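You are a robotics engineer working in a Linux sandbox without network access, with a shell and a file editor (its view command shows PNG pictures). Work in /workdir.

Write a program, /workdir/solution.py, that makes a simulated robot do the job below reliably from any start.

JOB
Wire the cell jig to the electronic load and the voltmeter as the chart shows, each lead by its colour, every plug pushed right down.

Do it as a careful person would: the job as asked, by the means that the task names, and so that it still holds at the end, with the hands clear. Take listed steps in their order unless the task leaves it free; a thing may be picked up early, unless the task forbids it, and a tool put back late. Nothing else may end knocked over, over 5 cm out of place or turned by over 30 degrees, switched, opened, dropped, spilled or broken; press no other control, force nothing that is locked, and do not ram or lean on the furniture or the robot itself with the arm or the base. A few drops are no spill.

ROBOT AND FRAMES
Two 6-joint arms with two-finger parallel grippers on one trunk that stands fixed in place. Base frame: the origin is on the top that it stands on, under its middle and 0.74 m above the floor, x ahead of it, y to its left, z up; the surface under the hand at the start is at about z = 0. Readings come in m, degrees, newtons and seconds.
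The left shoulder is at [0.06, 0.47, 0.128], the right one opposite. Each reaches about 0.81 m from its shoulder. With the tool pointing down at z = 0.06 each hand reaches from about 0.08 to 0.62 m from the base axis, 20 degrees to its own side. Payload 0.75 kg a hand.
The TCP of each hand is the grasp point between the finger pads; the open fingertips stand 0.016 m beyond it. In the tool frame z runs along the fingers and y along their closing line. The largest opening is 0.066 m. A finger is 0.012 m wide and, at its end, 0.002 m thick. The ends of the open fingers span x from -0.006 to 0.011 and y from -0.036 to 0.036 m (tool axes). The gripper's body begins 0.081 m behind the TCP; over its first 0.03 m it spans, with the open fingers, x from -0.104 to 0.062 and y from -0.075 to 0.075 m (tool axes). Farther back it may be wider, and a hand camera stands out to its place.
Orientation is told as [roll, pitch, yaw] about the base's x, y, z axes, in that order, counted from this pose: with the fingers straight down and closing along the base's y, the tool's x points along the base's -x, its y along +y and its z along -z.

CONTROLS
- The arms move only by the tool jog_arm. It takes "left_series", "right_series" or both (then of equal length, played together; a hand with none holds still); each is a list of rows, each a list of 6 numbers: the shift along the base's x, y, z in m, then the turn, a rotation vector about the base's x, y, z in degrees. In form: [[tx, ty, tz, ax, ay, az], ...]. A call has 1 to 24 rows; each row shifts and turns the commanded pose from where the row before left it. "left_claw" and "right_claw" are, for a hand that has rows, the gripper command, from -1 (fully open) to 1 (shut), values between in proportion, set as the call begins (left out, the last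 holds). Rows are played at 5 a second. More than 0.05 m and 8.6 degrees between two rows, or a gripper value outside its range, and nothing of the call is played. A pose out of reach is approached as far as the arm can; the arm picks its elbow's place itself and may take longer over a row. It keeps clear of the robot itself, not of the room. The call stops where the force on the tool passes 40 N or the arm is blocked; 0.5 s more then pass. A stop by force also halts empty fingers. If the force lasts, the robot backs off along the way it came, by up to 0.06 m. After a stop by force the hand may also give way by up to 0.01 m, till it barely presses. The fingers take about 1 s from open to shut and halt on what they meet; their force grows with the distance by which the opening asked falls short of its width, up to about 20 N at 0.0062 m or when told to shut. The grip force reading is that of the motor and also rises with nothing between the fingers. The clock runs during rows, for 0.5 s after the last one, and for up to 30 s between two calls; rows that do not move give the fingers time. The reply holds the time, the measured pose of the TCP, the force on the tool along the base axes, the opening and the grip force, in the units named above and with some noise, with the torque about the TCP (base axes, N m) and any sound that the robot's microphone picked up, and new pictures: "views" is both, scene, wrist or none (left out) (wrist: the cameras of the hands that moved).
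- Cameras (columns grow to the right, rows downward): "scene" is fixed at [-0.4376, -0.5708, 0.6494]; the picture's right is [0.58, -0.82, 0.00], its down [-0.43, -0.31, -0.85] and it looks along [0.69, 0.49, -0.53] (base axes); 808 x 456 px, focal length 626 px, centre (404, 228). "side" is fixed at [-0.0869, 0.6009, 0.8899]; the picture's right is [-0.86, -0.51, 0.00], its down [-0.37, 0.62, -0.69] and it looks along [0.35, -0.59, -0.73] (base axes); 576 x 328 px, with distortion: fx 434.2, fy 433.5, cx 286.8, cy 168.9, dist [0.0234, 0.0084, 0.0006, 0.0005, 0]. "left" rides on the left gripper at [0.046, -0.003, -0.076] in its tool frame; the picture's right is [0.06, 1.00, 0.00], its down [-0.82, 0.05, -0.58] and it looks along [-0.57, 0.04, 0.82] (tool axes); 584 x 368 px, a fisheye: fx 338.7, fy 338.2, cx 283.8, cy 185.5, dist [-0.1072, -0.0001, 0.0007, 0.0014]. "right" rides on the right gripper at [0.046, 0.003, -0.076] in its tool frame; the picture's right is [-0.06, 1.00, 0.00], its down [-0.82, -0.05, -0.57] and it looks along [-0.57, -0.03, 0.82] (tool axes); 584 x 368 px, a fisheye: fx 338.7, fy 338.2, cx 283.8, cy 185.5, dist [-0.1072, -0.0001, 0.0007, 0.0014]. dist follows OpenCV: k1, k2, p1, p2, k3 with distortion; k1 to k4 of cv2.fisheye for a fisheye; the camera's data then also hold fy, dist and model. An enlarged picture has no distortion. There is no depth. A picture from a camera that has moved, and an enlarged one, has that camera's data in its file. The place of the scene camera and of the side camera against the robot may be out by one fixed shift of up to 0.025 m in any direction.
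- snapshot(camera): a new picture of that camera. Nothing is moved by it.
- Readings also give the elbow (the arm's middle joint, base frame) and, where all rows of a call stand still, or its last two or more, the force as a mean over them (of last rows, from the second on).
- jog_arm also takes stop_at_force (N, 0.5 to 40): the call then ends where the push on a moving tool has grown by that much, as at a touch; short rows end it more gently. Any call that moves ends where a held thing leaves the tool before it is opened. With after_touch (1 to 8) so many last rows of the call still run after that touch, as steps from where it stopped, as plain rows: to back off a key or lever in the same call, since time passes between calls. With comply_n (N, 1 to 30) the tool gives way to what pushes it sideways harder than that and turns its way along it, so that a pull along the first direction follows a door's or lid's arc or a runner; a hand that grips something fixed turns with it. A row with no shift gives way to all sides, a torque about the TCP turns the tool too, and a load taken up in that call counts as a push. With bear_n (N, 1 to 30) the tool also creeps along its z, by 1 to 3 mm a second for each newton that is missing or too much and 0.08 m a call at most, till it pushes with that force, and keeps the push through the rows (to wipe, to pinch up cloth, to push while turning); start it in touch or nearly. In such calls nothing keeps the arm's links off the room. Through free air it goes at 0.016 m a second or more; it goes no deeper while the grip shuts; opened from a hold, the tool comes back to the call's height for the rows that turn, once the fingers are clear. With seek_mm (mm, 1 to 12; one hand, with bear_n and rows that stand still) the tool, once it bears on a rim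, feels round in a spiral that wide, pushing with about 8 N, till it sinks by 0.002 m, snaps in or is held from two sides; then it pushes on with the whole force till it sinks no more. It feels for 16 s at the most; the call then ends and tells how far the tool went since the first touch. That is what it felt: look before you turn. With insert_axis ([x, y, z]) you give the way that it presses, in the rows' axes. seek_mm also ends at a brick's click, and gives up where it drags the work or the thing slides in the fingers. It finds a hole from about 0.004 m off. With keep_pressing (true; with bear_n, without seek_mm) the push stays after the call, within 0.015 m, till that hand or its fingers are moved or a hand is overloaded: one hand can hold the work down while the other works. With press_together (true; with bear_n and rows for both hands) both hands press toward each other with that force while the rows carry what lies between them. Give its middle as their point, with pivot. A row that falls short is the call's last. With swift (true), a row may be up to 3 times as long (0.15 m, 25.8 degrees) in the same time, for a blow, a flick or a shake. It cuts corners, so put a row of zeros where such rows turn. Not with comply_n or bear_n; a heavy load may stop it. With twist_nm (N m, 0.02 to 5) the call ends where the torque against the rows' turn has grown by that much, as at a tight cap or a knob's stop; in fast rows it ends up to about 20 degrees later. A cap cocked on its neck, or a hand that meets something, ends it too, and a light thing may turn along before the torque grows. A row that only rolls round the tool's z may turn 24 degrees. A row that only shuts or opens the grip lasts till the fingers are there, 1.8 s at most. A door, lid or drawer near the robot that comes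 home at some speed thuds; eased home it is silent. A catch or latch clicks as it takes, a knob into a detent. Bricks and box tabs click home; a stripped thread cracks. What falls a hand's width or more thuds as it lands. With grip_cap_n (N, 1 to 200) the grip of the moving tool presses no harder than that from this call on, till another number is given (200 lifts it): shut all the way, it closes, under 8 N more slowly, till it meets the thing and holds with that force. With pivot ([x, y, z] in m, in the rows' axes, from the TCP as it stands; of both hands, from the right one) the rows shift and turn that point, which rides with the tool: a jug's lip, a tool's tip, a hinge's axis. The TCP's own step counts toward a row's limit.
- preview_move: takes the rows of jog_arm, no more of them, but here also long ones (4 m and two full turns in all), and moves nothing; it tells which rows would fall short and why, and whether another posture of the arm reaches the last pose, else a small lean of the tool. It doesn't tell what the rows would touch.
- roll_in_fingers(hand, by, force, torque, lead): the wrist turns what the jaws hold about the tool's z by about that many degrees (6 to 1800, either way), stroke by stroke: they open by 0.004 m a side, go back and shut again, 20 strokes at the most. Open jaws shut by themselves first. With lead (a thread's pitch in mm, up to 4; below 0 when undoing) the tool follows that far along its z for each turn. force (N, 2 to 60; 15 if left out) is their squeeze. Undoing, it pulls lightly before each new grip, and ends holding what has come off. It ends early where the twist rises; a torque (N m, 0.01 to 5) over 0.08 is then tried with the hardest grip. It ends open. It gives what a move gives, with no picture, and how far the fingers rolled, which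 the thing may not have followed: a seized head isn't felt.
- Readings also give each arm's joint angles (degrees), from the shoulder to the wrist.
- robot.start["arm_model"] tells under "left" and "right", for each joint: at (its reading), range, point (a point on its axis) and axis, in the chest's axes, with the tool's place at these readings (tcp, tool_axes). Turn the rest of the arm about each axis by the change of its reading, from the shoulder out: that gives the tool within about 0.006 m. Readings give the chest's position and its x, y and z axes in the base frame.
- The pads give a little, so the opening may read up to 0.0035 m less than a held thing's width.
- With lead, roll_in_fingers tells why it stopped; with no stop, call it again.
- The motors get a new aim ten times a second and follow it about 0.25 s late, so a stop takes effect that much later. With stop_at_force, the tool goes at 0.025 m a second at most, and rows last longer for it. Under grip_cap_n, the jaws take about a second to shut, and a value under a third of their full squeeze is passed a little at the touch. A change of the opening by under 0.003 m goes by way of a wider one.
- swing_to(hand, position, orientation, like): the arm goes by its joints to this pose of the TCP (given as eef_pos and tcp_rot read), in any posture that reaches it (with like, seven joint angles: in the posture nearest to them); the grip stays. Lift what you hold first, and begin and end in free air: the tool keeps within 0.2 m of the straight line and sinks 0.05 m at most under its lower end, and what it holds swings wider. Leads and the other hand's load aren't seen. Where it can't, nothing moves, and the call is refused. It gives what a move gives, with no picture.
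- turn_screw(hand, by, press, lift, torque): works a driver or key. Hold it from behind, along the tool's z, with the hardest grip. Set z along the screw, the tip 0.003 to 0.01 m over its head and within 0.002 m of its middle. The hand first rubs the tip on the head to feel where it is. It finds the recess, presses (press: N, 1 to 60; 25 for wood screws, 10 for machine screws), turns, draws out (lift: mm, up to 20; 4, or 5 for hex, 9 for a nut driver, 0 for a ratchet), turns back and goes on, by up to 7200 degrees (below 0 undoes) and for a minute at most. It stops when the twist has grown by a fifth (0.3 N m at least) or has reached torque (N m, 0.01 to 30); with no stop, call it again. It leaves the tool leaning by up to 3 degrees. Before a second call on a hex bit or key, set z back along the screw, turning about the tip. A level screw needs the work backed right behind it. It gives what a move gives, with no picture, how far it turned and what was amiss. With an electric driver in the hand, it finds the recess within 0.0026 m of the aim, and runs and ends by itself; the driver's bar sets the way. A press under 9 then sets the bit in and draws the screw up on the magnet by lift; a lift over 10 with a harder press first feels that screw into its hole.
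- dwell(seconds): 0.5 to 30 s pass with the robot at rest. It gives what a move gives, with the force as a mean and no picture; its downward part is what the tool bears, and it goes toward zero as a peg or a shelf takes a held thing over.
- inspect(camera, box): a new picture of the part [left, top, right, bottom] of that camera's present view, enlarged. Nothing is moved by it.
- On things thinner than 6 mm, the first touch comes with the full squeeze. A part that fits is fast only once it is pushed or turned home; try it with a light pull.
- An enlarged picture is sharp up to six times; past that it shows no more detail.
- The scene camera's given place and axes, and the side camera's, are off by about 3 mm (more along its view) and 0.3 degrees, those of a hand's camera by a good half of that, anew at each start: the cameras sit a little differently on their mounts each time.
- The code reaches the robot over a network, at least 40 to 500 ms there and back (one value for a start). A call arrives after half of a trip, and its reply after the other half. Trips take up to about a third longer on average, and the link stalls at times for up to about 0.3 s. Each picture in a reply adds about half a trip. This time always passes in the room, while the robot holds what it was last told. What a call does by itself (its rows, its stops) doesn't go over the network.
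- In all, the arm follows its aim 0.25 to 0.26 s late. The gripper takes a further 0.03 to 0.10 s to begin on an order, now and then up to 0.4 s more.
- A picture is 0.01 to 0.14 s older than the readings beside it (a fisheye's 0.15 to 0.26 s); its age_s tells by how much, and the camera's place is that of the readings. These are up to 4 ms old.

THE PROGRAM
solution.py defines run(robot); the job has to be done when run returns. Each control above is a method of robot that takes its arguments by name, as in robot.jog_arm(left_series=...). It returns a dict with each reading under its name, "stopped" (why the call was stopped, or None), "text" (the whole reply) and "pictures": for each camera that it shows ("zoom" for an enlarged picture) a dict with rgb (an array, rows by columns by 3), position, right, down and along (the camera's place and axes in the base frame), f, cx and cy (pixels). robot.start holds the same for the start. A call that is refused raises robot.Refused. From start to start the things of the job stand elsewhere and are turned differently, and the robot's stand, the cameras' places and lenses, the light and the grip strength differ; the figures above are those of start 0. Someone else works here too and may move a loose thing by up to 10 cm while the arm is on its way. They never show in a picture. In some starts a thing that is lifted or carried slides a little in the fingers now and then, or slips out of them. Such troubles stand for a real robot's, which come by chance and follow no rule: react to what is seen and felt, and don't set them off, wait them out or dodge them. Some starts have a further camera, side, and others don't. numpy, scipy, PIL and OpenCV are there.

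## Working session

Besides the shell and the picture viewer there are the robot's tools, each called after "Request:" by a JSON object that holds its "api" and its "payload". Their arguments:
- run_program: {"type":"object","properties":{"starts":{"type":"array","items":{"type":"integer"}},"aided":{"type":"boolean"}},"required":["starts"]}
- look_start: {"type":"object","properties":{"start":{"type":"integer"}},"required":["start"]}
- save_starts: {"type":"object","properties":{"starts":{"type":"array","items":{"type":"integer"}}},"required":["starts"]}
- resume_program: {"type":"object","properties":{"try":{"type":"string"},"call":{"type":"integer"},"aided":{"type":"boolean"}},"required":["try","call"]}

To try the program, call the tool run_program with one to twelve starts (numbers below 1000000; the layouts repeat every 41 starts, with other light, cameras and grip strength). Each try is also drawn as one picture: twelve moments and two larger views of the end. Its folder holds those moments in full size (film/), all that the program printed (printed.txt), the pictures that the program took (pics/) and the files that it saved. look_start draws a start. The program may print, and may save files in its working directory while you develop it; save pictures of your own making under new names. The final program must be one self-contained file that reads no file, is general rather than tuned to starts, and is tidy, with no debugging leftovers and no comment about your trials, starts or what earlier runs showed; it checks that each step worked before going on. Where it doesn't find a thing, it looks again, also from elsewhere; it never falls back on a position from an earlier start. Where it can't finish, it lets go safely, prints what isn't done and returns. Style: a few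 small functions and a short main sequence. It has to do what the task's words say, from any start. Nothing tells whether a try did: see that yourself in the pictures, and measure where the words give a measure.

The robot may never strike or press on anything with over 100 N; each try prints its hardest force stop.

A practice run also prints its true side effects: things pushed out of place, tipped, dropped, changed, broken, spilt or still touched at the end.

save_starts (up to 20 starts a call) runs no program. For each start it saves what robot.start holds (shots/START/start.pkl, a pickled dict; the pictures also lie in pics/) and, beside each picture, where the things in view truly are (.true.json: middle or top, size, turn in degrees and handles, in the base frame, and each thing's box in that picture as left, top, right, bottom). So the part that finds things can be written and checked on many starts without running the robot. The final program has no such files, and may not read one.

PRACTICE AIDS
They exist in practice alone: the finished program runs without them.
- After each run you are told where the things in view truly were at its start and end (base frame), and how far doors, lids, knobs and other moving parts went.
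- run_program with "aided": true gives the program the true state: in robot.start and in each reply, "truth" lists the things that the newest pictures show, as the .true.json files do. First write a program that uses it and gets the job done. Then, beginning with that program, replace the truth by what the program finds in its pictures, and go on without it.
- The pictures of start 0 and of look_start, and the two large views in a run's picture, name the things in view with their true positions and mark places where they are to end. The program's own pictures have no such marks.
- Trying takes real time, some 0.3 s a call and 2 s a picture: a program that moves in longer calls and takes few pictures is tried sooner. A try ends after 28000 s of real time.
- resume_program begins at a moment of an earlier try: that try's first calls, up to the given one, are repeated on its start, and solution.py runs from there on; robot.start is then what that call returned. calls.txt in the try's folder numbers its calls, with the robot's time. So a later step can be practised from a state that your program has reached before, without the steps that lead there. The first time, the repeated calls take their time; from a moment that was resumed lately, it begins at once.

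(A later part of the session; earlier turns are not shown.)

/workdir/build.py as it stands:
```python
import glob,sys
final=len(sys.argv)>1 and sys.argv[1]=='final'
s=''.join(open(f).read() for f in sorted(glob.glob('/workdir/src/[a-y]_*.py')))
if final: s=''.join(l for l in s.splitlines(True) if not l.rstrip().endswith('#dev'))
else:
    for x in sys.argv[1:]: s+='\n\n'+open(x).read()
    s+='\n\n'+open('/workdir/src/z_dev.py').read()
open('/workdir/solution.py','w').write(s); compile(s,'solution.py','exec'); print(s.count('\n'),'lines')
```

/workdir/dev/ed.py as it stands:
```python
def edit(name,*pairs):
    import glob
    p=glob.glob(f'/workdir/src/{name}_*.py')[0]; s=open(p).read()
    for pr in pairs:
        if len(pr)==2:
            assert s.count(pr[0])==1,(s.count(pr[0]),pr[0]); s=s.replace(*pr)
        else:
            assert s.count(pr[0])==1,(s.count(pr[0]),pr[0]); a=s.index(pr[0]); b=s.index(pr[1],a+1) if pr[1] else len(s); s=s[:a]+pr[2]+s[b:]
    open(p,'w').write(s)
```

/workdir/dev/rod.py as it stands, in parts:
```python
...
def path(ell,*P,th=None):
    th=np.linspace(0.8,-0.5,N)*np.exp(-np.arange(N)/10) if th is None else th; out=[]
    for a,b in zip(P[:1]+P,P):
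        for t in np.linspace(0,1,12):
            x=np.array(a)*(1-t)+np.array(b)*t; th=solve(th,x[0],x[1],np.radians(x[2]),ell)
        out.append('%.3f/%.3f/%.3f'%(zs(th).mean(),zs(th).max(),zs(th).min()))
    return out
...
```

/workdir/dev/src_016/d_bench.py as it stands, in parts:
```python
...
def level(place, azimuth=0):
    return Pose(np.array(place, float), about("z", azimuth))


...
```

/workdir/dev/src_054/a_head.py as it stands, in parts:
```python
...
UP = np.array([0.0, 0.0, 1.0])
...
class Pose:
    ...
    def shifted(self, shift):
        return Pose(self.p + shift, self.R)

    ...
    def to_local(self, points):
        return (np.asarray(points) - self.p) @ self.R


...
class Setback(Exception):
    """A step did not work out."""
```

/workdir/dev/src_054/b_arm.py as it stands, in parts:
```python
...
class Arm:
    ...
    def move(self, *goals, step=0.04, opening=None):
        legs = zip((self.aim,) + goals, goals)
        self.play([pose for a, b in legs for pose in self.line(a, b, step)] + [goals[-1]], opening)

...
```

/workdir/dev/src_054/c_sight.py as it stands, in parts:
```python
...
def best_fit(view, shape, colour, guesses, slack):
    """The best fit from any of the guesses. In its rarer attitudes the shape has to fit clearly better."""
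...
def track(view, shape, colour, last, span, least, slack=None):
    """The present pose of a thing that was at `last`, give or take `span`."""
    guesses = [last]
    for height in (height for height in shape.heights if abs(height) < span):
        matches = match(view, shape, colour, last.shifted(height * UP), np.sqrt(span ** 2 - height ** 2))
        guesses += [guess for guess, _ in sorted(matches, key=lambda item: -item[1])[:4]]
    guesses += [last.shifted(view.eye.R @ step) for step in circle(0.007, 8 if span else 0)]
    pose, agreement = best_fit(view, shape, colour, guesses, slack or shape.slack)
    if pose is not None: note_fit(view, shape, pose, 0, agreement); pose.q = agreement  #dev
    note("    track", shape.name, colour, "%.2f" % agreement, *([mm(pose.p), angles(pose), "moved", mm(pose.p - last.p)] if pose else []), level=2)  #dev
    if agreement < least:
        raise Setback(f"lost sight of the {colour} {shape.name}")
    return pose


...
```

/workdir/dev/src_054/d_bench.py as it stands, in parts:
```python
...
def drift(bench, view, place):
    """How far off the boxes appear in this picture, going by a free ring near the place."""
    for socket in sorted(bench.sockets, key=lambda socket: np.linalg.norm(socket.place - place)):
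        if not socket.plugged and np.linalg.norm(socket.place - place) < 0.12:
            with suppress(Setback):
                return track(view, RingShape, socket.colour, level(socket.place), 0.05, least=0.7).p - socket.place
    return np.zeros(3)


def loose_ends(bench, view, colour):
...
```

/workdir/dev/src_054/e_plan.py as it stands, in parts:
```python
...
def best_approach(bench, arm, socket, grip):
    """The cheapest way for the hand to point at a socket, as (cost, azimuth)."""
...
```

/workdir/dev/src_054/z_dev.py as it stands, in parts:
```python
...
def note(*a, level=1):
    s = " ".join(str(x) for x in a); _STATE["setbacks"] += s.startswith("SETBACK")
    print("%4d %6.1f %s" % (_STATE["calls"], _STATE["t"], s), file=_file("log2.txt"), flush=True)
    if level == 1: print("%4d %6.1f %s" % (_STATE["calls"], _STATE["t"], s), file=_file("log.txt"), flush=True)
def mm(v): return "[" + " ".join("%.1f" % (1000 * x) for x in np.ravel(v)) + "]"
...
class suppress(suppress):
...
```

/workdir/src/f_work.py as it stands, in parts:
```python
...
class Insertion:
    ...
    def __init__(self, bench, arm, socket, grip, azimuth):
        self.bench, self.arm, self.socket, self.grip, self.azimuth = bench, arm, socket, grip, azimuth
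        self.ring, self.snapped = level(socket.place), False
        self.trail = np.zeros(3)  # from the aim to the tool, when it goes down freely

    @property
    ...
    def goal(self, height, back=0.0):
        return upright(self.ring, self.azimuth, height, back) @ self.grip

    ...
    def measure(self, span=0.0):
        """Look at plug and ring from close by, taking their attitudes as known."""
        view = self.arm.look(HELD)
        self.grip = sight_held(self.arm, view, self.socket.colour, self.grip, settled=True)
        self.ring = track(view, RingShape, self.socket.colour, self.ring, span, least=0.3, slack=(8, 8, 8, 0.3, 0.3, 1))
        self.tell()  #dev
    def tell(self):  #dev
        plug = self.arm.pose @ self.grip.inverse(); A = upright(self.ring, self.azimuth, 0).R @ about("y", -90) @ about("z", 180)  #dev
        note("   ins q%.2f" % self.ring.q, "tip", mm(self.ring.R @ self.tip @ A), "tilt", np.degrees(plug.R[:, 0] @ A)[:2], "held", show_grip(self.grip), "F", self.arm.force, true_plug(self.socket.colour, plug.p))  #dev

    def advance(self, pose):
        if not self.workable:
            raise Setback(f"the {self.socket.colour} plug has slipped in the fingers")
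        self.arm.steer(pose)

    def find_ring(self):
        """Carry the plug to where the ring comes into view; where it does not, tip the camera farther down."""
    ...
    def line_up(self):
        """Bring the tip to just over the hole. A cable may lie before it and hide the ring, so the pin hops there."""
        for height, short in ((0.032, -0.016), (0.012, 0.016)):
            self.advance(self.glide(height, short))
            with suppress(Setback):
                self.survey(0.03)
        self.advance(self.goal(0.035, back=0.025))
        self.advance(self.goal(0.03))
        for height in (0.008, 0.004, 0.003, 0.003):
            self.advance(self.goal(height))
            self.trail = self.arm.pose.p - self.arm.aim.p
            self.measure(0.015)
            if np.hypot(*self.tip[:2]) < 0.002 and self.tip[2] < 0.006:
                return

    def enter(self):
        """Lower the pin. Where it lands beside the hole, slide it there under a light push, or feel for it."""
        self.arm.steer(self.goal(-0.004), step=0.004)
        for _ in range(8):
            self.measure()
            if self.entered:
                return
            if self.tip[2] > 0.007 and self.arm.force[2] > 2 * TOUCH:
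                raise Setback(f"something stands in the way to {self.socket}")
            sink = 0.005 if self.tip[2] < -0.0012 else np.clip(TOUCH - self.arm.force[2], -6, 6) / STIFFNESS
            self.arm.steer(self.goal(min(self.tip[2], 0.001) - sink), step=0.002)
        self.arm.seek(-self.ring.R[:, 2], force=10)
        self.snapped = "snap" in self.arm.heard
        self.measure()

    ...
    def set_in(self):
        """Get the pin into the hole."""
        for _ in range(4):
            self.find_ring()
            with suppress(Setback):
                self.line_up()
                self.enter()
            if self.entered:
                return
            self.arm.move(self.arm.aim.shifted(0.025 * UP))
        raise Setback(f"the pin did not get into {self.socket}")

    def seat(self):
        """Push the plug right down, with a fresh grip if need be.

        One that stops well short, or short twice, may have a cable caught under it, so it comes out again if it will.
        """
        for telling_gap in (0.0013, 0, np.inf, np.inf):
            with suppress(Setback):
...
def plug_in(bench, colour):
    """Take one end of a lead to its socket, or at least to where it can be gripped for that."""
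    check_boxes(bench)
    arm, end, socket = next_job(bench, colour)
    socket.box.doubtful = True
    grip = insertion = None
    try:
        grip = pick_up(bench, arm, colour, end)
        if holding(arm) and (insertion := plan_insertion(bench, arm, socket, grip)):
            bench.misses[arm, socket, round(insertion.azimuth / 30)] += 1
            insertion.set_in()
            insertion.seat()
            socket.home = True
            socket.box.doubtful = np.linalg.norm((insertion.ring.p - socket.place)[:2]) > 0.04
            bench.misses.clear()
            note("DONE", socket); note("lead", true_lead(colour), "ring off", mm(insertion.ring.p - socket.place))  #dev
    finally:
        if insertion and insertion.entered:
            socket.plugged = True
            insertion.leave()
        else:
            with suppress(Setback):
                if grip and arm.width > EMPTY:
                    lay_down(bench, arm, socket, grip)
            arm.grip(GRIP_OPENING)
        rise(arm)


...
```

```bash
cd /workdir && cat src/e_plan.py
```

```text
# ---------------------------------------------------------------- planning

FINGERTIP = 0.016
# Balls (x, y, z, radius in the tool frame) that cover the nearly shut fingers, and the rest of the hand.
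FINGER_BALLS = [(0, side * y, z, radius) for side in (-1, 1) for y, z, radius in
                ((0.016, 0.01, 0.005), (0.021, -0.015, 0.009), (0.026, -0.04, 0.013), (0.03, -0.065, 0.017))]
HAND_BALLS = ([(0, y, -0.096, 0.02) for y in np.linspace(-0.057, 0.057, 5)]
              + [(0.046, 0, -0.088, 0.018), (-0.05, 0, -0.11, 0.025), (-0.082, 0, -0.112, 0.03),
                 (0, 0, -0.14, 0.04), (0, 0, -0.2, 0.04)])
BALLS = np.array(FINGER_BALLS + HAND_BALLS)
DETOUR = 4  # the cost of laying a plug down to grip it anew
TOWING_LENGTH = 0.35


class Style(NamedTuple):
    """A way to grip a lying plug, told by the angles of the hand."""
    pitch: int = 126
    yaw: int = 0
    roll: int = 0

    @property
    def makeshift(self):
        """Such a grip cannot stand the plug up, only bring it to a better place."""
        return self.pitch < 110

    @property
    def cost(self):
        lean = {126: 0, 121: 0.3, 116: 0.9, 100: DETOUR + 0.5, 85: DETOUR + 0.8}[self.pitch]
        return lean + (((self.yaw + 90) % 180 - 90) / 20) ** 2 + (self.roll / 14) ** 2

    def pose(self, height=0.0):
        """The pose of the TCP in the frame of the plug, with so far left to go down."""
        slant = about("z", self.yaw) @ about("x", self.roll)
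        axes = slant @ tool_axes(180, self.pitch)
        return Pose(height * slant[:, 2] - 0.002 * UP - FINGERTIP * axes[:, 2], axes)


STYLES = sorted((style for style in itertools.starmap(Style, itertools.product(
    (126, 121, 116, 100, 85), [*range(-24, 25, 8), *range(156, 205, 8)], range(-21, 22, 7)))
    if style.makeshift or style.yaw < 90), key=lambda style: style.cost)


def upright(ring, azimuth, height, back=0.0):
    """A plug that stands with its tip so high over a ring, for a hand that points toward the azimuth."""
    axes = swing(UP, ring.R[:, 2]) @ about("z", azimuth + 180) @ about("y", 90)
    return Pose(ring.p + axes @ [-TIP - height, 0, back], axes)


def strain(obstacles, arm, pose):
    """The cost of a pose: it grows near joint limits and near obstacles."""
    margins = arm.margins(pose)
    if margins.min() < 0:
        return np.inf
    centres = pose.to_base(BALLS[:, :3])
    centres = np.r_[centres, np.linspace(centres[-1], arm.elbow_at(arm.angles(pose)), 6)[1:]]
    radii = np.r_[BALLS[:, 3], [0.035] * 5]
    if np.any(arm.foot.distance(centres) < radii):
        return np.inf
    gaps = np.array([(centres[:, 2] - radii)[len(FINGER_BALLS):].min()]
                    + [min(block.distance(centres) - radii) for block in obstacles])
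    return 3 * np.sum((1 - margins / JOINT_COMFORT).clip(0) ** 2) + np.sum(((0.018 - gaps).clip(0) / 0.01) ** 2)


def best_grip(bench, arm, plug):
    """The cheapest grip on a lying plug, as (cost, style)."""
    obstacles, best = bench.obstacles(), (np.inf, None)
    for style in itertools.takewhile(lambda style: style.cost < best[0], STYLES):
        cost = style.cost + sum((tried == style) + 1.5 * (tried.makeshift == style.makeshift)
                                for hand, tried in bench.fumbles if tried and hand is arm)
        if cost < best[0]:
            pose, over = plug @ style.pose(), plug @ style.pose(0.045)
            if arm.margins(over).min() > 0 and abs(arm.angles(over) - arm.angles(pose)).max() < 60:
                best = min(best, (cost + strain(obstacles, arm, pose), style), key=lambda option: option[0])
    return best


def best_hold(bench, arm, plug, cable, styles=(Style(85), Style(100), Style(85, 180), Style(100, 180))):
    """Where and how to take a cable so as to move its plug, as (place, style)."""
    def cost(option):
        place, style = option
        return (sum(strain(obstacles, arm, place @ style.pose(height)) for height in (0, 0.07))
                + ((np.linalg.norm(place.p - plug.p) - 0.08) / 0.05) ** 2
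                + sum(3 for bad in bench.bad_holds if np.linalg.norm(place.p - bad) < 0.012))
    obstacles = bench.obstacles()
    return min(itertools.product(cable, styles), key=cost)


def best_approach(bench, arm, socket, grip):
    """The cheapest way for the hand to point at a socket, as (cost, azimuth)."""
    def cost(azimuth):
        poses = [upright(level(socket.place), azimuth, *stage) @ grip for stage in ((-0.017, 0), (0.04, 0.08))]
        room = min(np.linalg.norm(arm.to_wrist(pose)[:2]) for pose in poses)
        stretch = sum(np.linalg.norm(poses[1].p - place) for place in bench.anchors(socket.colour))
        return (sum(strain(obstacles, arm, pose) for pose in poses) + (max(0, 0.19 - room) / 0.04) ** 2
                + (max(0, stretch - 0.32) / 0.03) ** 2 + (azimuth / 70) ** 2
                + bench.misses[arm, socket, round(azimuth / 30)])
    obstacles = bench.obstacles()
    return min((cost(azimuth), azimuth) for azimuth in range(-110, 111, 5))


def best_arm(bench, plug, socket):
    """The arm that takes the plug to the socket most easily, as (cost, arm)."""
    options = []
    for arm in bench.arms:
        cost, style = best_grip(bench, arm, plug)
        if style and not style.makeshift:
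            cost += min(best_approach(bench, arm, socket, Style(style.pitch).pose())[0], DETOUR)
        options.append((min(cost, 20 + np.linalg.norm(plug.p - arm.shoulder)), arm))
    return min(options, key=lambda option: option[0])


def towed(plug, socket):
    """Where a plug will lie once the other end of its lead has been carried to the socket."""
    away = (plug.p - socket.place) * [1, 1, 0]
    slack = TOWING_LENGTH - np.linalg.norm(away)
    return plug if slack > 0 else level(plug.p + slack * unit(away), heading(away))


def next_job(bench, colour):
    """Which end of the lead to do now, as (arm, plug, socket). An awkward end should not wait to be nudged."""
    plugs, sockets = find_plugs(bench, colour), bench.free(colour)
    if not plugs:
        raise Setback(f"no loose {colour} plug is to be seen")
    if len(plugs) < len(sockets):
        sockets = [sockets[int(plugs[0].R[1, 0] < 0)]]
    ends, options = list(zip(plugs, sockets)), []
    for (plug, socket), (other_plug, other_socket) in zip(ends, reversed(ends)):
        cost, arm = best_arm(bench, plug, socket)
        first = cost  #dev
        if other_socket is not socket:
            later = towed(other_plug, socket)
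            cost += (1.3 if later is other_plug else 0.7) * min(best_arm(bench, later, other_socket)[0], 10)
            cost += ((np.linalg.norm(other_plug.p - socket.place) - 0.3) / 0.1) ** 2
            if colour == "blue" and other_socket.box is bench.jig:
                cost += 3 * DETOUR  # the slack of this short span would come to lie on the jig, round the socket
        options.append((cost, arm, plug, socket))
        note("  option", socket, arm.name, "%.1f %.1f" % (first, cost))  #dev
    return min(options, key=lambda option: option[0])[1:]


def best_spot(bench, arm, socket, grip):
    """A pose on the bench where the held plug can be laid down, and taken up well for its socket."""
    obstacles, here, colour = bench.obstacles(), arm.pose.p, socket.colour
    anchor = (bench.anchors(colour) + [plug.p for plug in bench.loose[colour]] + [here * [1, -1, 1]])[0]
    others = [plug.p for plugs in bench.loose.values() for plug in plugs]
    onward = {each: min(best_approach(bench, each, socket, Style().pose())[0], 20) for each in bench.arms}
    best = (np.inf, level([*here[:2], LYING], heading((arm.pose @ grip.inverse()).R[:, 1]) - 90))
    for x, y, turn in itertools.product(np.arange(0.1, 0.34, 0.03), np.arange(-0.33, 0.34, 0.03), range(-60, 61, 20)):
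        spot = level([x, y, LYING], heading([x, y] - anchor[:2]) + turn)
        cost = ((turn / 40) ** 2 + 4 * np.linalg.norm(spot.p - here)
                + ((np.linalg.norm(spot.p - anchor) - 0.29) / 0.06) ** 4
                + sum(3 for other in others if np.linalg.norm(spot.p - other) < 0.06))
        if cost < best[0]:
            cost += strain(obstacles, arm, spot @ grip)
            cost += min(strain(obstacles, each, spot @ Style().pose()) + onward[each] for each in bench.arms)
            best = min(best, (cost, spot), key=lambda option: option[0])
    note("  spot cost %.1f" % best[0])  #dev
    return best[1]
```

```bash
cd /workdir && python - <<'EOF'
from PIL import Image, ImageDraw
ims=[]
for run,ns in (('054_start12324',[489,491,493,499]),('054_start12325',[488,490,492,499])):
    for n in ns:
        x=Image.open(f'runs/{run}/pics/{n:03d}_zoom.png').convert('RGB'); x.thumbnail((450,400)); ImageDraw.Draw(x).text((4,4),str(n),fill=(255,0,255)); ims.append(x)
im=Image.new('RGB',(1800,800))
for i,x in enumerate(ims): im.paste(x,((i%4)*450,(i//4)*400))
im.save('dev/out/sheet.png')
EOF
```

```text
(no output)
```

View /workdir/dev/out/sheet.png

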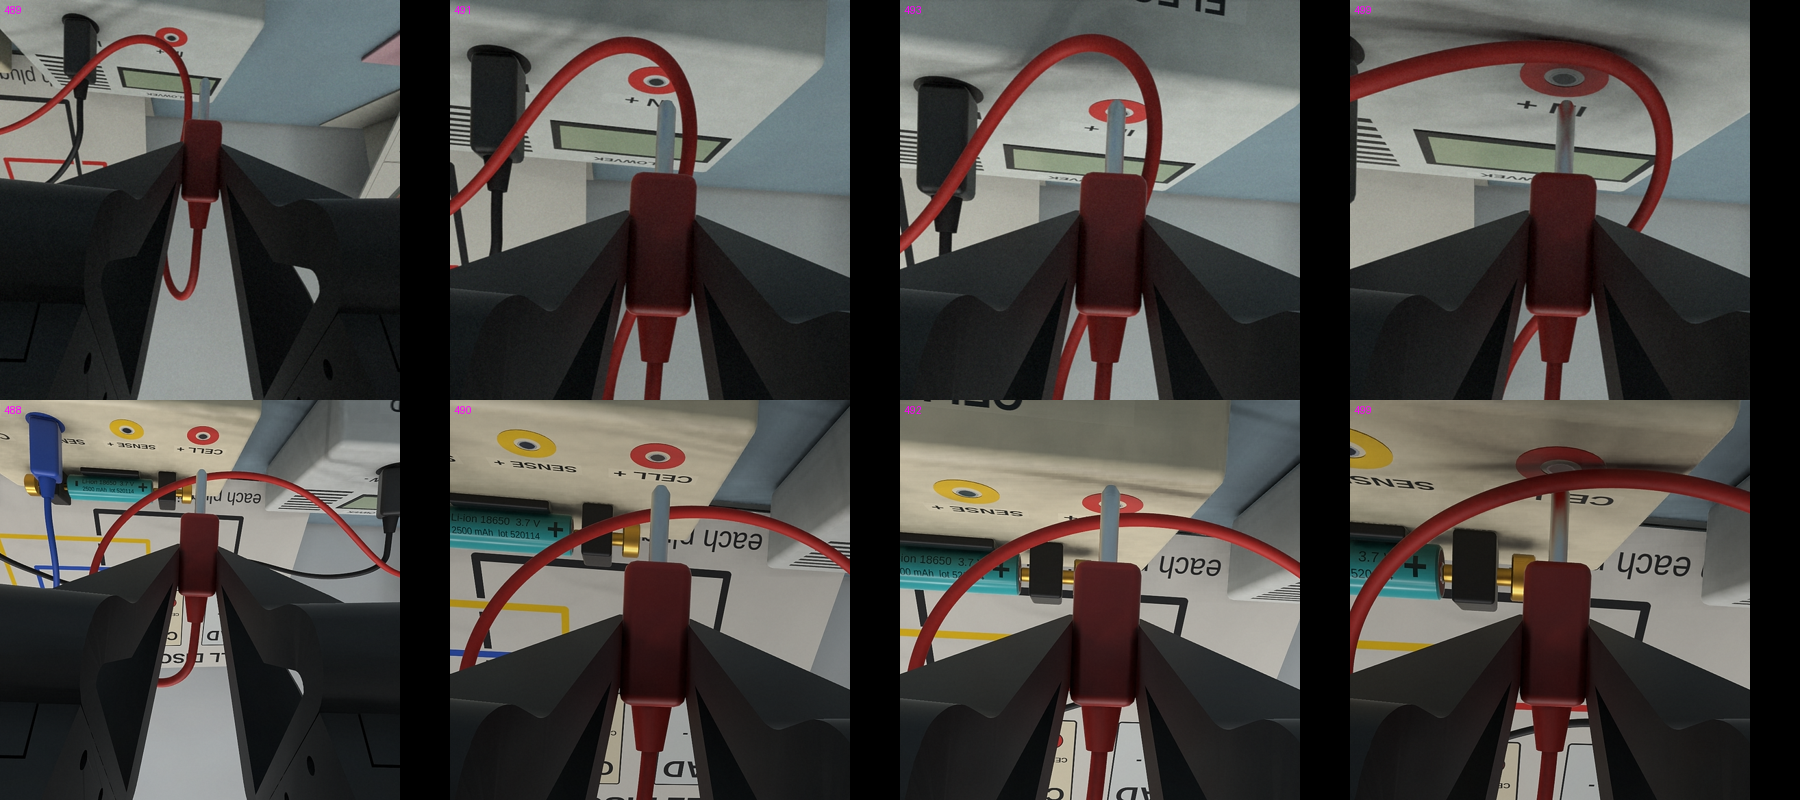

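```bash
cd /workdir && grep -n "misses\|Counter" src/*.py | cut -c1-170; grep -n "def best_fit" -A12 src/c_sight.py; grep -n "def bring" -A22 src/*.py | cut -d- -f3- | cut -c1-140; grep -n "track(" src/*.py | cut -c1-170
```

```text
src/a_head.py:7:from collections import Counter
src/d_bench.py:70:        self.misses = Counter()  # ways to a socket by which an insertion has failed
src/e_plan.py:96:                + bench.misses[arm, socket, round(azimuth / 30)])
src/f_work.py:371:            bench.misses[arm, socket, round(insertion.azimuth / 30)] += 1
src/f_work.py:376:            bench.misses.clear()
src/f_work.py:392:    crossings, x = Counter(), 0.55 * bench.jig.pose.p[0]
src/f_work.py:404:    crossings = Counter(waiting)
206:def best_fit(view, shape, colour, guesses, slack):
207-    """The best fit from any of the guesses. In its rarer attitudes the shape has to fit clearly better."""
208-    best, bar = (guesses[0], 0), 0
209-    for (rarity, attitude), guess in itertools.product(enumerate(shape.attitudes), guesses):
210-        if bar < 0.75 - 0.03 * rarity:
211-            pose, agreement = fit(view, shape, colour, Pose(guess.p, guess.R @ attitude), slack)
212-            if agreement - 0.025 * rarity > bar and has_colour(view, pose.to_base(shape.inside), colour):
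213-                best, bar = (pose, agreement), agreement - 0.025 * rarity
214-    return best
215-
216-
217-def sightings(view, shape, colour, plane, span):
218-    """All that may be things of that shape and colour near a plane, as (pose, agreement). Faint ones count less."""
src/d_bench.py:120:def bring(bench, arm, *goals, opening=None):
    """Send one arm somewhere, with the other one out of its way."""
    for other in bench.arms:
        if other is not arm:
            park(other)
    arm.move(*goals, opening=opening)


def overviews(bench, likely):
    """Pictures of the bench from above, from all over. Places on the list `likely`, which may grow, come first."""
    others = [(x, y) for x in (0.17, 0.27, 0.07) for y in (0.16, -0.16, -0.04, 0.04, 0.3, -0.3)]
    while others:
        x, y = (likely or others).pop(0)[:2]
        arm = bench.arms[int(y < 0)]
        rise(arm)
        bring(bench, arm, lookout(arm, x, y), opening=FULL_OPENING)
        arm.unwind()
        yield arm.look(WIDE)


def locate_boxes(bench, view, boxes):
    """Place the boxes by the pattern of their free rings, or a known box by one ring; gives those placed."""
    plane = level([0.35, view.eye.p[1], 0.04])
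src/c_sight.py:224:def track(view, shape, colour, last, span, least, slack=None):
src/d_bench.py:199:                return track(view, RingShape, socket.colour, level(socket.place), 0.05, least=0.7).p - socket.place
src/f_work.py:17:    plug = track(view, PlugShape, colour, level(plug.p, heading(plug.R[:, 0])), span, least)
src/f_work.py:203:        self.ring = track(view, RingShape, self.socket.colour, self.ring, span, least)
src/f_work.py:213:        self.ring = track(view, RingShape, self.socket.colour, self.ring, span, least=0.3, slack=(8, 8, 8, 0.3, 0.3, 1))
```

```bash
cd /workdir && python - <<'EOF'
import sys; sys.path.insert(0,'dev')
from ed import edit
edit('c',('''def track(view, shape, colour, last, span, least, slack=None):
    """The present pose of a thing that was at `last`, give or take `span`."""
''','''def search(view, shape, colour, last, span, slack):
    """The likeliest pose of a thing that was at `last`, give or take `span`, as (pose, agreement)."""
'''),
('''guesses, slack or shape.slack)
''','''guesses, slack)  #dev
'''),
('''    if agreement < least:
        raise Setback(f"lost sight of the {colour} {shape.name}")
''','''    return pose, agreement  #dev
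    return best_fit(view, shape, colour, guesses, slack)


def track(view, shape, colour, last, span, least):
    """The present pose of a thing that has to show with at least that agreement."""
    pose, agreement = search(view, shape, colour, last, span, shape.slack)
    if agreement < least:
        raise Setback(f"lost sight of the {colour} {shape.name}")
'''))
edit('d',('''self.misses = Counter()  # ways to a socket by which an insertion has failed''','''self.misses = []  # (arm, socket, azimuth) of the approaches since a plug last went home'''))
edit('e',('''                + bench.misses[arm, socket, round(azimuth / 30)])
    obstacles = bench.obstacles()
''','''                + sum(max(0, 1.6 - abs(azimuth - other) / 25) for other in tried))
    obstacles = bench.obstacles()
    tried = [azimuth for hand, aim, azimuth in bench.misses if hand is arm and aim is socket]
'''))
edit('f',('''        self.ring, self.snapped = level(socket.place), False
''','''        self.ring, self.snapped = level(socket.place), False
        self.clarity = 0  # how well the ring has last shown from close by
'''),
('''        """Look at plug and ring from close by, taking their attitudes as known."""
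''','''        """Look at plug and ring from close by, taking their attitudes as known. Tells whether the ring showed.

        A cable that lies before the ring resembles it, so a poor fit is not believed where it is far from the last.
        """
'''),
('''        self.ring = track(view, RingShape, self.socket.colour, self.ring, span, least=0.3, slack=(8, 8, 8, 0.3, 0.3, 1))
        self.tell()  #dev
''','''        ring, clarity = search(view, RingShape, self.socket.colour, self.ring, span, slack=(8, 8, 8, 0.3, 0.3, 1))
        leaps = np.any(np.abs(self.ring.to_local(ring.p)) > [0.0035, 0.0035, 0.0014])
        believed = clarity > max(0.3, leaps * min(0.55, self.clarity + 0.1))
        if believed:
            self.ring, self.clarity = ring, clarity
        if not believed: note("  retry: not believed q%.2f" % clarity, mm(self.ring.to_local(ring.p)))  #dev
        self.tell()  #dev
        return believed
'''),
('''        self.advance(self.goal(0.03))
        for height''','''        self.advance(self.goal(0.03))
        self.clarity = 0
        for height'''),
('''        try:
            self.measure()
        except Setback:
            return self.snapped and self.gap < 0.0009
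        return self.gap < 0.0005
''','''        with suppress(Setback):
            if self.measure():
                return self.gap < 0.0005
        return self.snapped and self.gap < 0.0009
'''),
('''        """Get the pin into the hole."""
        for _ in range(4):
            self.find_ring()
            with suppress(Setback):
                self.line_up()
                self.enter()
            if self.entered:
                return
            self.arm.move(self.arm.aim.shifted(0.025 * UP))
''','''        """Get the pin into the hole.

        Each new try comes from another side. That also swings the plug's cable, where it hangs across the ring.
        """
        for least in (0.65, 0.65, 0, 0):
            self.bench.misses.append((self.arm, self.socket, self.azimuth))
            self.find_ring()
            with suppress(Setback):
                self.line_up()
                if self.clarity > least:
                    self.enter()
            if self.entered:
                return
            self.arm.move(self.arm.aim.shifted(0.025 * UP))
            self.azimuth = best_approach(self.bench, self.arm, self.socket, self.grip)[1]
            note("  retry: clarity %.2f, new azimuth" % self.clarity, self.azimuth)  #dev
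'''),
('''            bench.misses[arm, socket, round(insertion.azimuth / 30)] += 1
''',''),
('''            socket.plugged = True
''','''            socket.plugged = socket.home or insertion.snapped
'''))
EOF
python build.py && python -c "import solution" && grep -n "class Socket" -B1 -A14 src/d_bench.py
```

```text
1434 lines
31-@dataclass(eq=False)
32:class Socket:
33-    box: Box
34-    colour: str
35-    plugged: bool = False
36-    home: bool = False
37-    jams: int = 0
38-
39-    @property
40-    def offset(self):
41-        index = self.box.colours.index(self.colour)
42-        return np.array([0, ((len(self.box.colours) - 1) / 2 - index) * self.box.spacing, 0])
43-
44-    @property
45-    def place(self):
46-        return self.box.pose.to_base(self.offset)
```

Request:
{"api": "run_program", "payload": {"starts": [12324,12325,7203,8201], "aided": true}}

```text
start 12324: the program ran to its end; ended at 676 s after 442 calls; force stops 0; side effects: none; picture: runs/055_start12324/film.png
truly, at the start (base frame, m): red test lead middle [0.224, 0.101, 0.003]; red banana plug middle [0.209, 0.324, 0.007], turned -70.0 degrees; red banana plug middle [0.241, -0.122, 0.007], turned -134.0 degrees; black test lead middle [0.335, 0.03, 0.003]; black banana plug middle [0.335, 0.254, 0.007], turned -104.0 degrees; black banana plug middle [0.335, -0.193, 0.007], turned -105.0 degrees; yellow test lead middle [0.193, -0.021, 0.003]; yellow banana plug middle [0.226, 0.2, 0.007], turned 123.0 degrees; yellow banana plug middle [0.161, -0.242, 0.007], turned -81.0 degrees; blue test lead middle [0.28, 0.019, 0.003]; blue banana plug middle [0.293, 0.242, 0.007], turned -101.0 degrees; blue banana plug middle [0.268, -0.204, 0.007], turned -102.0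 degrees; bench voltmeter middle [0.43, -0.193, 0.02], turned -93.0 degrees; cell test jig middle [0.442, 0.025, 0.029], turned -90.0 degrees; electronic load middle [0.443, 0.236, 0.023], turned -94.0 degrees; wiring chart middle [0.624, 0.025, 0.133], turned -90.0 degrees
truly, at the end (base frame, m): red test lead middle [0.391, 0.203, 0.073]; red banana plug middle [0.403, 0.264, 0.058], turned 122.0 degrees; red banana plug middle [0.4, 0.091, 0.046], turned -10.0 degrees; black test lead middle [0.426, 0.089, 0.149]; black banana plug middle [0.399, 0.214, 0.058], turned -175.0 degrees; black banana plug middle [0.4, -0.041, 0.046], turned 0.0 degrees; yellow test lead middle [0.416, -0.096, 0.144]; yellow banana plug middle [0.4, 0.047, 0.046], turned 170.0 degrees; yellow banana plug middle [0.387, -0.216, 0.052], turned 1.0 degrees; blue test lead middle [0.428, -0.091, 0.157]; blue banana plug middle [0.4, 0.003, 0.046], turned 165.0 degrees; blue banana plug middle [0.389, -0.166, 0.052], turned 2.0 degrees; green terminal plug middle [0.325, 0.483, 0.019], turned -90.0 degrees; silver knob middle [0.26, 0.523, 0.014], turned 90.0 degrees; cell sensing card middle [0.383, 0.483, 0.026], turned -90.0 degrees; yellow blade fuse middle [0.325, 0.563, 0.018], turned -90.0 degrees

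start 12325: the program ran to its end; ended at 521 s after 422 calls; force stops 0; side effects: none; picture: runs/055_start12325/film.png
truly, at the start (base frame, m): red test lead middle [0.194, 0.15, 0.003]; red banana plug middle [0.249, 0.367, 0.007], turned -98.0 degrees; red banana plug middle [0.133, -0.065, 0.007], turned -105.0 degrees; black test lead middle [0.286, 0.061, 0.003]; black banana plug middle [0.28, 0.284, 0.007], turned -96.0 degrees; black banana plug middle [0.293, -0.163, 0.007], turned -97.0 degrees; yellow test lead middle [0.141, -0.018, 0.003]; yellow banana plug middle [0.135, 0.205, 0.007], turned -111.0 degrees; yellow banana plug middle [0.14, -0.241, 0.007], turned -110.0 degrees; blue test lead middle [0.206, 0.063, 0.003]; blue banana plug middle [0.221, 0.286, 0.007], turned -99.0 degrees; blue banana plug middle [0.192, -0.161, 0.007], turned -101.0 degrees; electronic load middle [0.389, 0.29, 0.023], turned -88.0 degrees; bench voltmeter middle [0.386, -0.129, 0.02], turned -90.0 degrees; cell test jig middle [0.392, 0.075, 0.029], turned -90.0 degrees; cell sensing card middle [0.395, 0.533, 0.026], turned 90.0 degrees
truly, at the end (base frame, m): red test lead middle [0.388, 0.202, 0.147]; red banana plug middle [0.347, 0.314, 0.058], turned -172.0 degrees; red banana plug middle [0.348, 0.139, 0.046], turned 15.0 degrees; black test lead middle [0.384, 0.147, 0.143]; black banana plug middle [0.348, 0.264, 0.058], turned -177.0 degrees; black banana plug middle [0.35, 0.008, 0.046], turned -2.0 degrees; yellow test lead middle [0.374, -0.042, 0.145]; yellow banana plug middle [0.349, 0.095, 0.046], turned -176.0 degrees; yellow banana plug middle [0.344, -0.154, 0.052], turned -3.0 degrees; blue test lead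 middle [0.385, -0.039, 0.155]; blue banana plug middle [0.35, 0.052, 0.046], turned 170.0 degrees; blue banana plug middle [0.344, -0.104, 0.052], turned -3.0 degrees; electronic load middle [0.389, 0.29, 0.023], turned -88.0 degrees; green terminal plug middle [0.275, 0.533, 0.019], turned -90.0 degrees; cell sensing card middle [0.333, 0.533, 0.026], turned -90.0 degrees; silver knob middle [0.21, 0.573, 0.014], turned 90.0 degrees

start 7203: the program ran to its end; ended at 724 s after 597 calls; force stops 0; side effects: none; picture: runs/055_start7203/film.png
truly, at the start (base frame, m): red test lead middle [0.302, -0.112, 0.003]; red banana plug middle [0.295, 0.111, 0.007], turned -93.0 degrees; red banana plug middle [0.324, -0.334, 0.007], turned -83.0 degrees; black test lead middle [0.338, -0.005, 0.003]; black banana plug middle [0.342, 0.218, 0.007], turned -98.0 degrees; black banana plug middle [0.335, -0.229, 0.007], turned -99.0 degrees; yellow test lead middle [0.212, -0.019, 0.003]; yellow banana plug middle [0.226, 0.204, 0.007], turned -101.0 degrees; yellow banana plug middle [0.197, -0.242, 0.007], turned -102.0 degrees; blue test lead middle [0.264, -0.028, 0.003]; blue banana plug middle [0.27, 0.196, 0.007], turned -95.0 degrees; blue banana plug middle [0.257, -0.251, 0.007], turned -98.0 degrees; electronic load middle [0.441, 0.185, 0.023], turned -85.0 degrees; cell test jig middle [0.442, -0.025, 0.029], turned -90.0 degrees; bench voltmeter middle [0.445, -0.218, 0.02], turned -94.0 degrees; wiring chart middle [0.624, -0.025, 0.133], turned -90.0 degrees
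truly, at the end (base frame, m): red test lead middle [0.399, 0.083, 0.081]; red banana plug middle [0.397, 0.206, 0.058], turned -29.0 degrees; red banana plug middle [0.4, 0.041, 0.046], turned -11.0 degrees; black test lead middle [0.447, 0.036, 0.135]; black banana plug middle [0.401, 0.156, 0.058], turned -157.0 degrees; black banana plug middle [0.4, -0.091, 0.046], turned -1.0 degrees; yellow test lead middle [0.445, -0.132, 0.136]; yellow banana plug middle [0.4, -0.003, 0.046], turned 163.0 degrees; yellow banana plug middle [0.401, -0.24, 0.052], turned -6.0 degrees; blue test lead middle [0.387, -0.071, 0.08]; blue banana plug middle [0.4, -0.047, 0.046], turned 162.0 degrees; blue banana plug middle [0.404, -0.19, 0.052], turned -4.0 degrees; green terminal plug middle [0.325, 0.433, 0.019], turned -90.0 degrees; silver knob middle [0.26, 0.473, 0.014], turned 90.0 degrees; cell sensing card middle [0.383, 0.433, 0.026], turned -90.0 degrees; yellow blade fuse middle [0.325, 0.513, 0.018], turned -90.0 degrees

start 8201: the program ran to its end; ended at 570 s after 444 calls; force stops 0; side effects: none; picture: runs/055_start8201/film.png
truly, at the start (base frame, m): red test lead middle [0.257, -0.024, 0.003]; red banana plug middle [0.254, 0.2, 0.007], turned -97.0 degrees; red banana plug middle [0.26, -0.247, 0.007], turned -98.0 degrees; black test lead middle [0.306, -0.119, 0.003]; black banana plug middle [0.322, 0.099, 0.011], turned -133.0 degrees; black banana plug middle [0.314, -0.34, 0.007], turned 161.0 degrees; yellow test lead middle [0.181, -0.034, 0.003]; yellow banana plug middle [0.203, 0.188, 0.007], turned -103.0 degrees; yellow banana plug middle [0.159, -0.257, 0.007], turned -104.0 degrees; blue test lead middle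 [0.318, -0.042, 0.004]; blue banana plug middle [0.317, 0.181, 0.007], turned -89.0 degrees; blue banana plug middle [0.327, -0.264, 0.007], turned 115.0 degrees; bench voltmeter middle [0.428, -0.233, 0.02], turned -88.0 degrees; electronic load middle [0.44, 0.2, 0.023], turned -95.0 degrees; cell test jig middle [0.442, -0.025, 0.029], turned -90.0 degrees; wiring chart middle [0.631, -0.007, 0.133], turned -90.0 degrees
truly, at the end (base frame, m): red test lead middle [0.459, 0.123, 0.127]; red banana plug middle [0.401, 0.228, 0.058], turned 176.0 degrees; red banana plug middle [0.4, 0.041, 0.046], turned 9.0 degrees; black test lead middle [0.395, 0.03, 0.069]; black banana plug middle [0.396, 0.179, 0.058], turned -180.0 degrees; black banana plug middle [0.4, -0.091, 0.046], turned 20.0 degrees; yellow test lead middle [0.437, -0.143, 0.13]; yellow banana plug middle [0.4, -0.003, 0.046], turned 166.0 degrees; yellow banana plug middle [0.387, -0.26, 0.052], turned 6.0 degrees; blue test lead middle [0.383, -0.095, 0.061]; blue banana plug middle [0.4, -0.047, 0.046], turned -177.0 degrees; blue banana plug middle [0.385, -0.21, 0.052], turned 95.0 degrees; green terminal plug middle [0.325, 0.433, 0.019], turned -90.0 degrees; silver knob middle [0.26, 0.473, 0.014], turned 90.0 degrees; cell sensing card middle [0.383, 0.433, 0.026], turned -90.0 degrees; yellow blade fuse middle [0.325, 0.513, 0.018], turned -90.0 degrees
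```

```bash
cd /workdir; for s in 12324 12325 7203 8201; do echo == $s; grep "retry\|SETBACK\|lay down\| insert the red" runs/055_start$s/log.txt | cut -c1-150; done
```

```text
== 12324
 344  529.7  insert the red socket of the jig cost 0.4 az -15 easiest 0.3
 391  600.6  insert the red socket of the load cost 0.2 az -5 easiest 0.2
 397  610.3   retry: suppressed lost sight of the red ring
 406  622.3   retry: clarity 0.57, new azimuth -60
== 12325
 253  315.1  insert the red socket of the jig cost 0.2 az 15 easiest 0.2
 302  380.5  insert the red socket of the load cost 0.3 az 5 easiest 0.3
== 7203
  76   97.9 SETBACK lost sight of the black plug
  87  113.8   retry: cable [329.2 57.3 7.0] (100, 0, 0) 30
  99  128.0  lay down at [160.0 60.0 6.9] ypr[148 0.0 0.0]
 140  177.6 SETBACK the fingers did not get round the black plug
 151  193.2   retry: cable [327.6 57.5 7.0] (100, 0, 0) 10
 153  195.6 SETBACK the right arm did not get where it was sent
 166  213.9   retry: cable [329.9 51.7 7.0] (100, 0, 0) 42
 174  224.6 SETBACK the right arm did not get where it was sent
 196  254.1   retry: suppressed lost sight of the black ring
 456  551.2  insert the red socket of the jig cost 0.4 az -10 easiest 0.3
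 507  611.4  insert the red socket of the load cost 0.8 az 15 easiest 0.2
 509  616.1   retry: suppressed the red plug has slipped in the fingers
 510  617.3   retry: clarity 0.00, new azimuth -5
 510  617.3  lay down at [190.0 210.0 6.9] ypr[140 0.0 0.0]
 514  626.2 SETBACK could not line the plug up with the red socket of the load
 533  644.5  insert the red socket of the load cost 2.1 az -70 easiest 1.2
 535  649.0   retry: suppressed the red plug has slipped in the fingers
 536  650.1   retry: clarity 0.00, new azimuth 25
 536  650.1  lay down at [220.0 270.0 6.9] ypr[127 0.0 0.0]
 540  659.5 SETBACK could not line the plug up with the red socket of the load
 559  681.5  insert the red socket of the load cost 2.0 az -20 easiest 1.7
== 8201
 222  291.4   retry: not believed q0.18 [2.8 3.2 -0.9]
 250  330.9   retry: suppressed lost sight of the yellow ring
 339  442.4  insert the red socket of the jig cost 0.3 az -5 easiest 0.3
 345  450.4   retry: suppressed lost sight of the red ring
 350  457.0   retry: clarity 0.58, new azimuth -10
 356  461.9   retry: suppressed lost sight of the red ring
 363  469.9   retry: clarity 0.50, new azimuth 5
 369  474.9   retry: suppressed lost sight of the red ring
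 406  521.4  insert the red socket of the load cost 0.2 az -5 easiest 0.2
```

```bash
cd /workdir && python - <<'EOF'
import sys; sys.path.insert(0,'dev')
from ed import edit
edit('e',('''+ sum(max(0, 1.6 - abs(azimuth - other) / 25) for other in tried))''','''+ min(2.5, sum(max(0, 1.6 - abs(azimuth - other) / 25) for other in tried)))'''))
EOF
python build.py final && python -c "import solution" && awk 'length>120' solution.py; grep -n "#dev\|truth\|note(\|_STATE" solution.py; python -m pyflakes solution.py 2>&1 | head; diff dev/final_054.py solution.py; cp solution.py dev/final_056.py; cp -r src dev/src_056; ls -d runs/*_start133* runs/*_start143* 2>/dev/null; python -c "print([(n,n%41) for n in (13349,13350,13353,13325,13328,13333,13338,13342,13346,13357,13360,13364)])"; nproc; uptime
```

```text
1346 lines
python3.13: No module named pyflakes
475,476c475,476
< def track(view, shape, colour, last, span, least, slack=None):
<     """The present pose of a thing that was at `last`, give or take `span`."""
---
> def search(view, shape, colour, last, span, slack):
>     """The likeliest pose of a thing that was at `last`, give or take `span`, as (pose, agreement)."""
482c482,487
<     pose, agreement = best_fit(view, shape, colour, guesses, slack or shape.slack)
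---
>     return best_fit(view, shape, colour, guesses, slack)
> 
> 
> def track(view, shape, colour, last, span, least):
>     """The present pose of a thing that has to show with at least that agreement."""
>     pose, agreement = search(view, shape, colour, last, span, shape.slack)
582c587
<         self.misses = Counter()  # ways to a socket by which an insertion has failed
---
>         self.misses = []  # (arm, socket, azimuth) of the approaches since a plug last went home
847c852
<                 + bench.misses[arm, socket, round(azimuth / 30)])
---
>                 + min(2.5, sum(max(0, 1.6 - abs(azimuth - other) / 25) for other in tried)))
848a854
>     tried = [azimuth for hand, aim, azimuth in bench.misses if hand is arm and aim is socket]
1065a1072
>         self.clarity = 0  # how well the ring has last shown from close by
1105c1112,1115
<         """Look at plug and ring from close by, taking their attitudes as known."""
---
>         """Look at plug and ring from close by, taking their attitudes as known. Tells whether the ring showed.
> 
>         A cable that lies before the ring resembles it, so a poor fit is not believed where it is far from the last.
>         """
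1108c1118,1123
<         self.ring = track(view, RingShape, self.socket.colour, self.ring, span, least=0.3, slack=(8, 8, 8, 0.3, 0.3, 1))
---
>         ring, clarity = search(view, RingShape, self.socket.colour, self.ring, span, slack=(8, 8, 8, 0.3, 0.3, 1))
>         leaps = np.any(np.abs(self.ring.to_local(ring.p)) > [0.0035, 0.0035, 0.0014])
>         believed = clarity > max(0.3, leaps * min(0.55, self.clarity + 0.1))
>         if believed:
>             self.ring, self.clarity = ring, clarity
>         return believed
1132a1148
>         self.clarity = 0
1174,1178c1190,1193
<         try:
<             self.measure()
<         except Setback:
<             return self.snapped and self.gap < 0.0009
<         return self.gap < 0.0005
---
>         with suppress(Setback):
>             if self.measure():
>                 return self.gap < 0.0005
>         return self.snapped and self.gap < 0.0009
1204,1205c1219,1224
<         """Get the pin into the hole."""
<         for _ in range(4):
---
>         """Get the pin into the hole.
> 
>         Each new try comes from another side. That also swings the plug's cable, where it hangs across the ring.
>         """
>         for least in (0.65, 0.65, 0, 0):
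>             self.bench.misses.append((self.arm, self.socket, self.azimuth))
1209c1228,1229
<                 self.enter()
---
>                 if self.clarity > least:
>                     self.enter()
1212a1233
>             self.azimuth = best_approach(self.bench, self.arm, self.socket, self.grip)[1]
1257d1277
<             bench.misses[arm, socket, round(insertion.azimuth / 30)] += 1
1265c1285
<             socket.plugged = True
---
>             socket.plugged = socket.home or insertion.snapped
[(13349, 24), (13350, 25), (13353, 28), (13325, 0), (13328, 3), (13333, 8), (13338, 13), (13342, 17), (13346, 21), (13357, 32), (13360, 35), (13364, 39)]
2
 10:44:38 up 21:31,  0 users,  load average: 0.02, 0.07, 0.12
```

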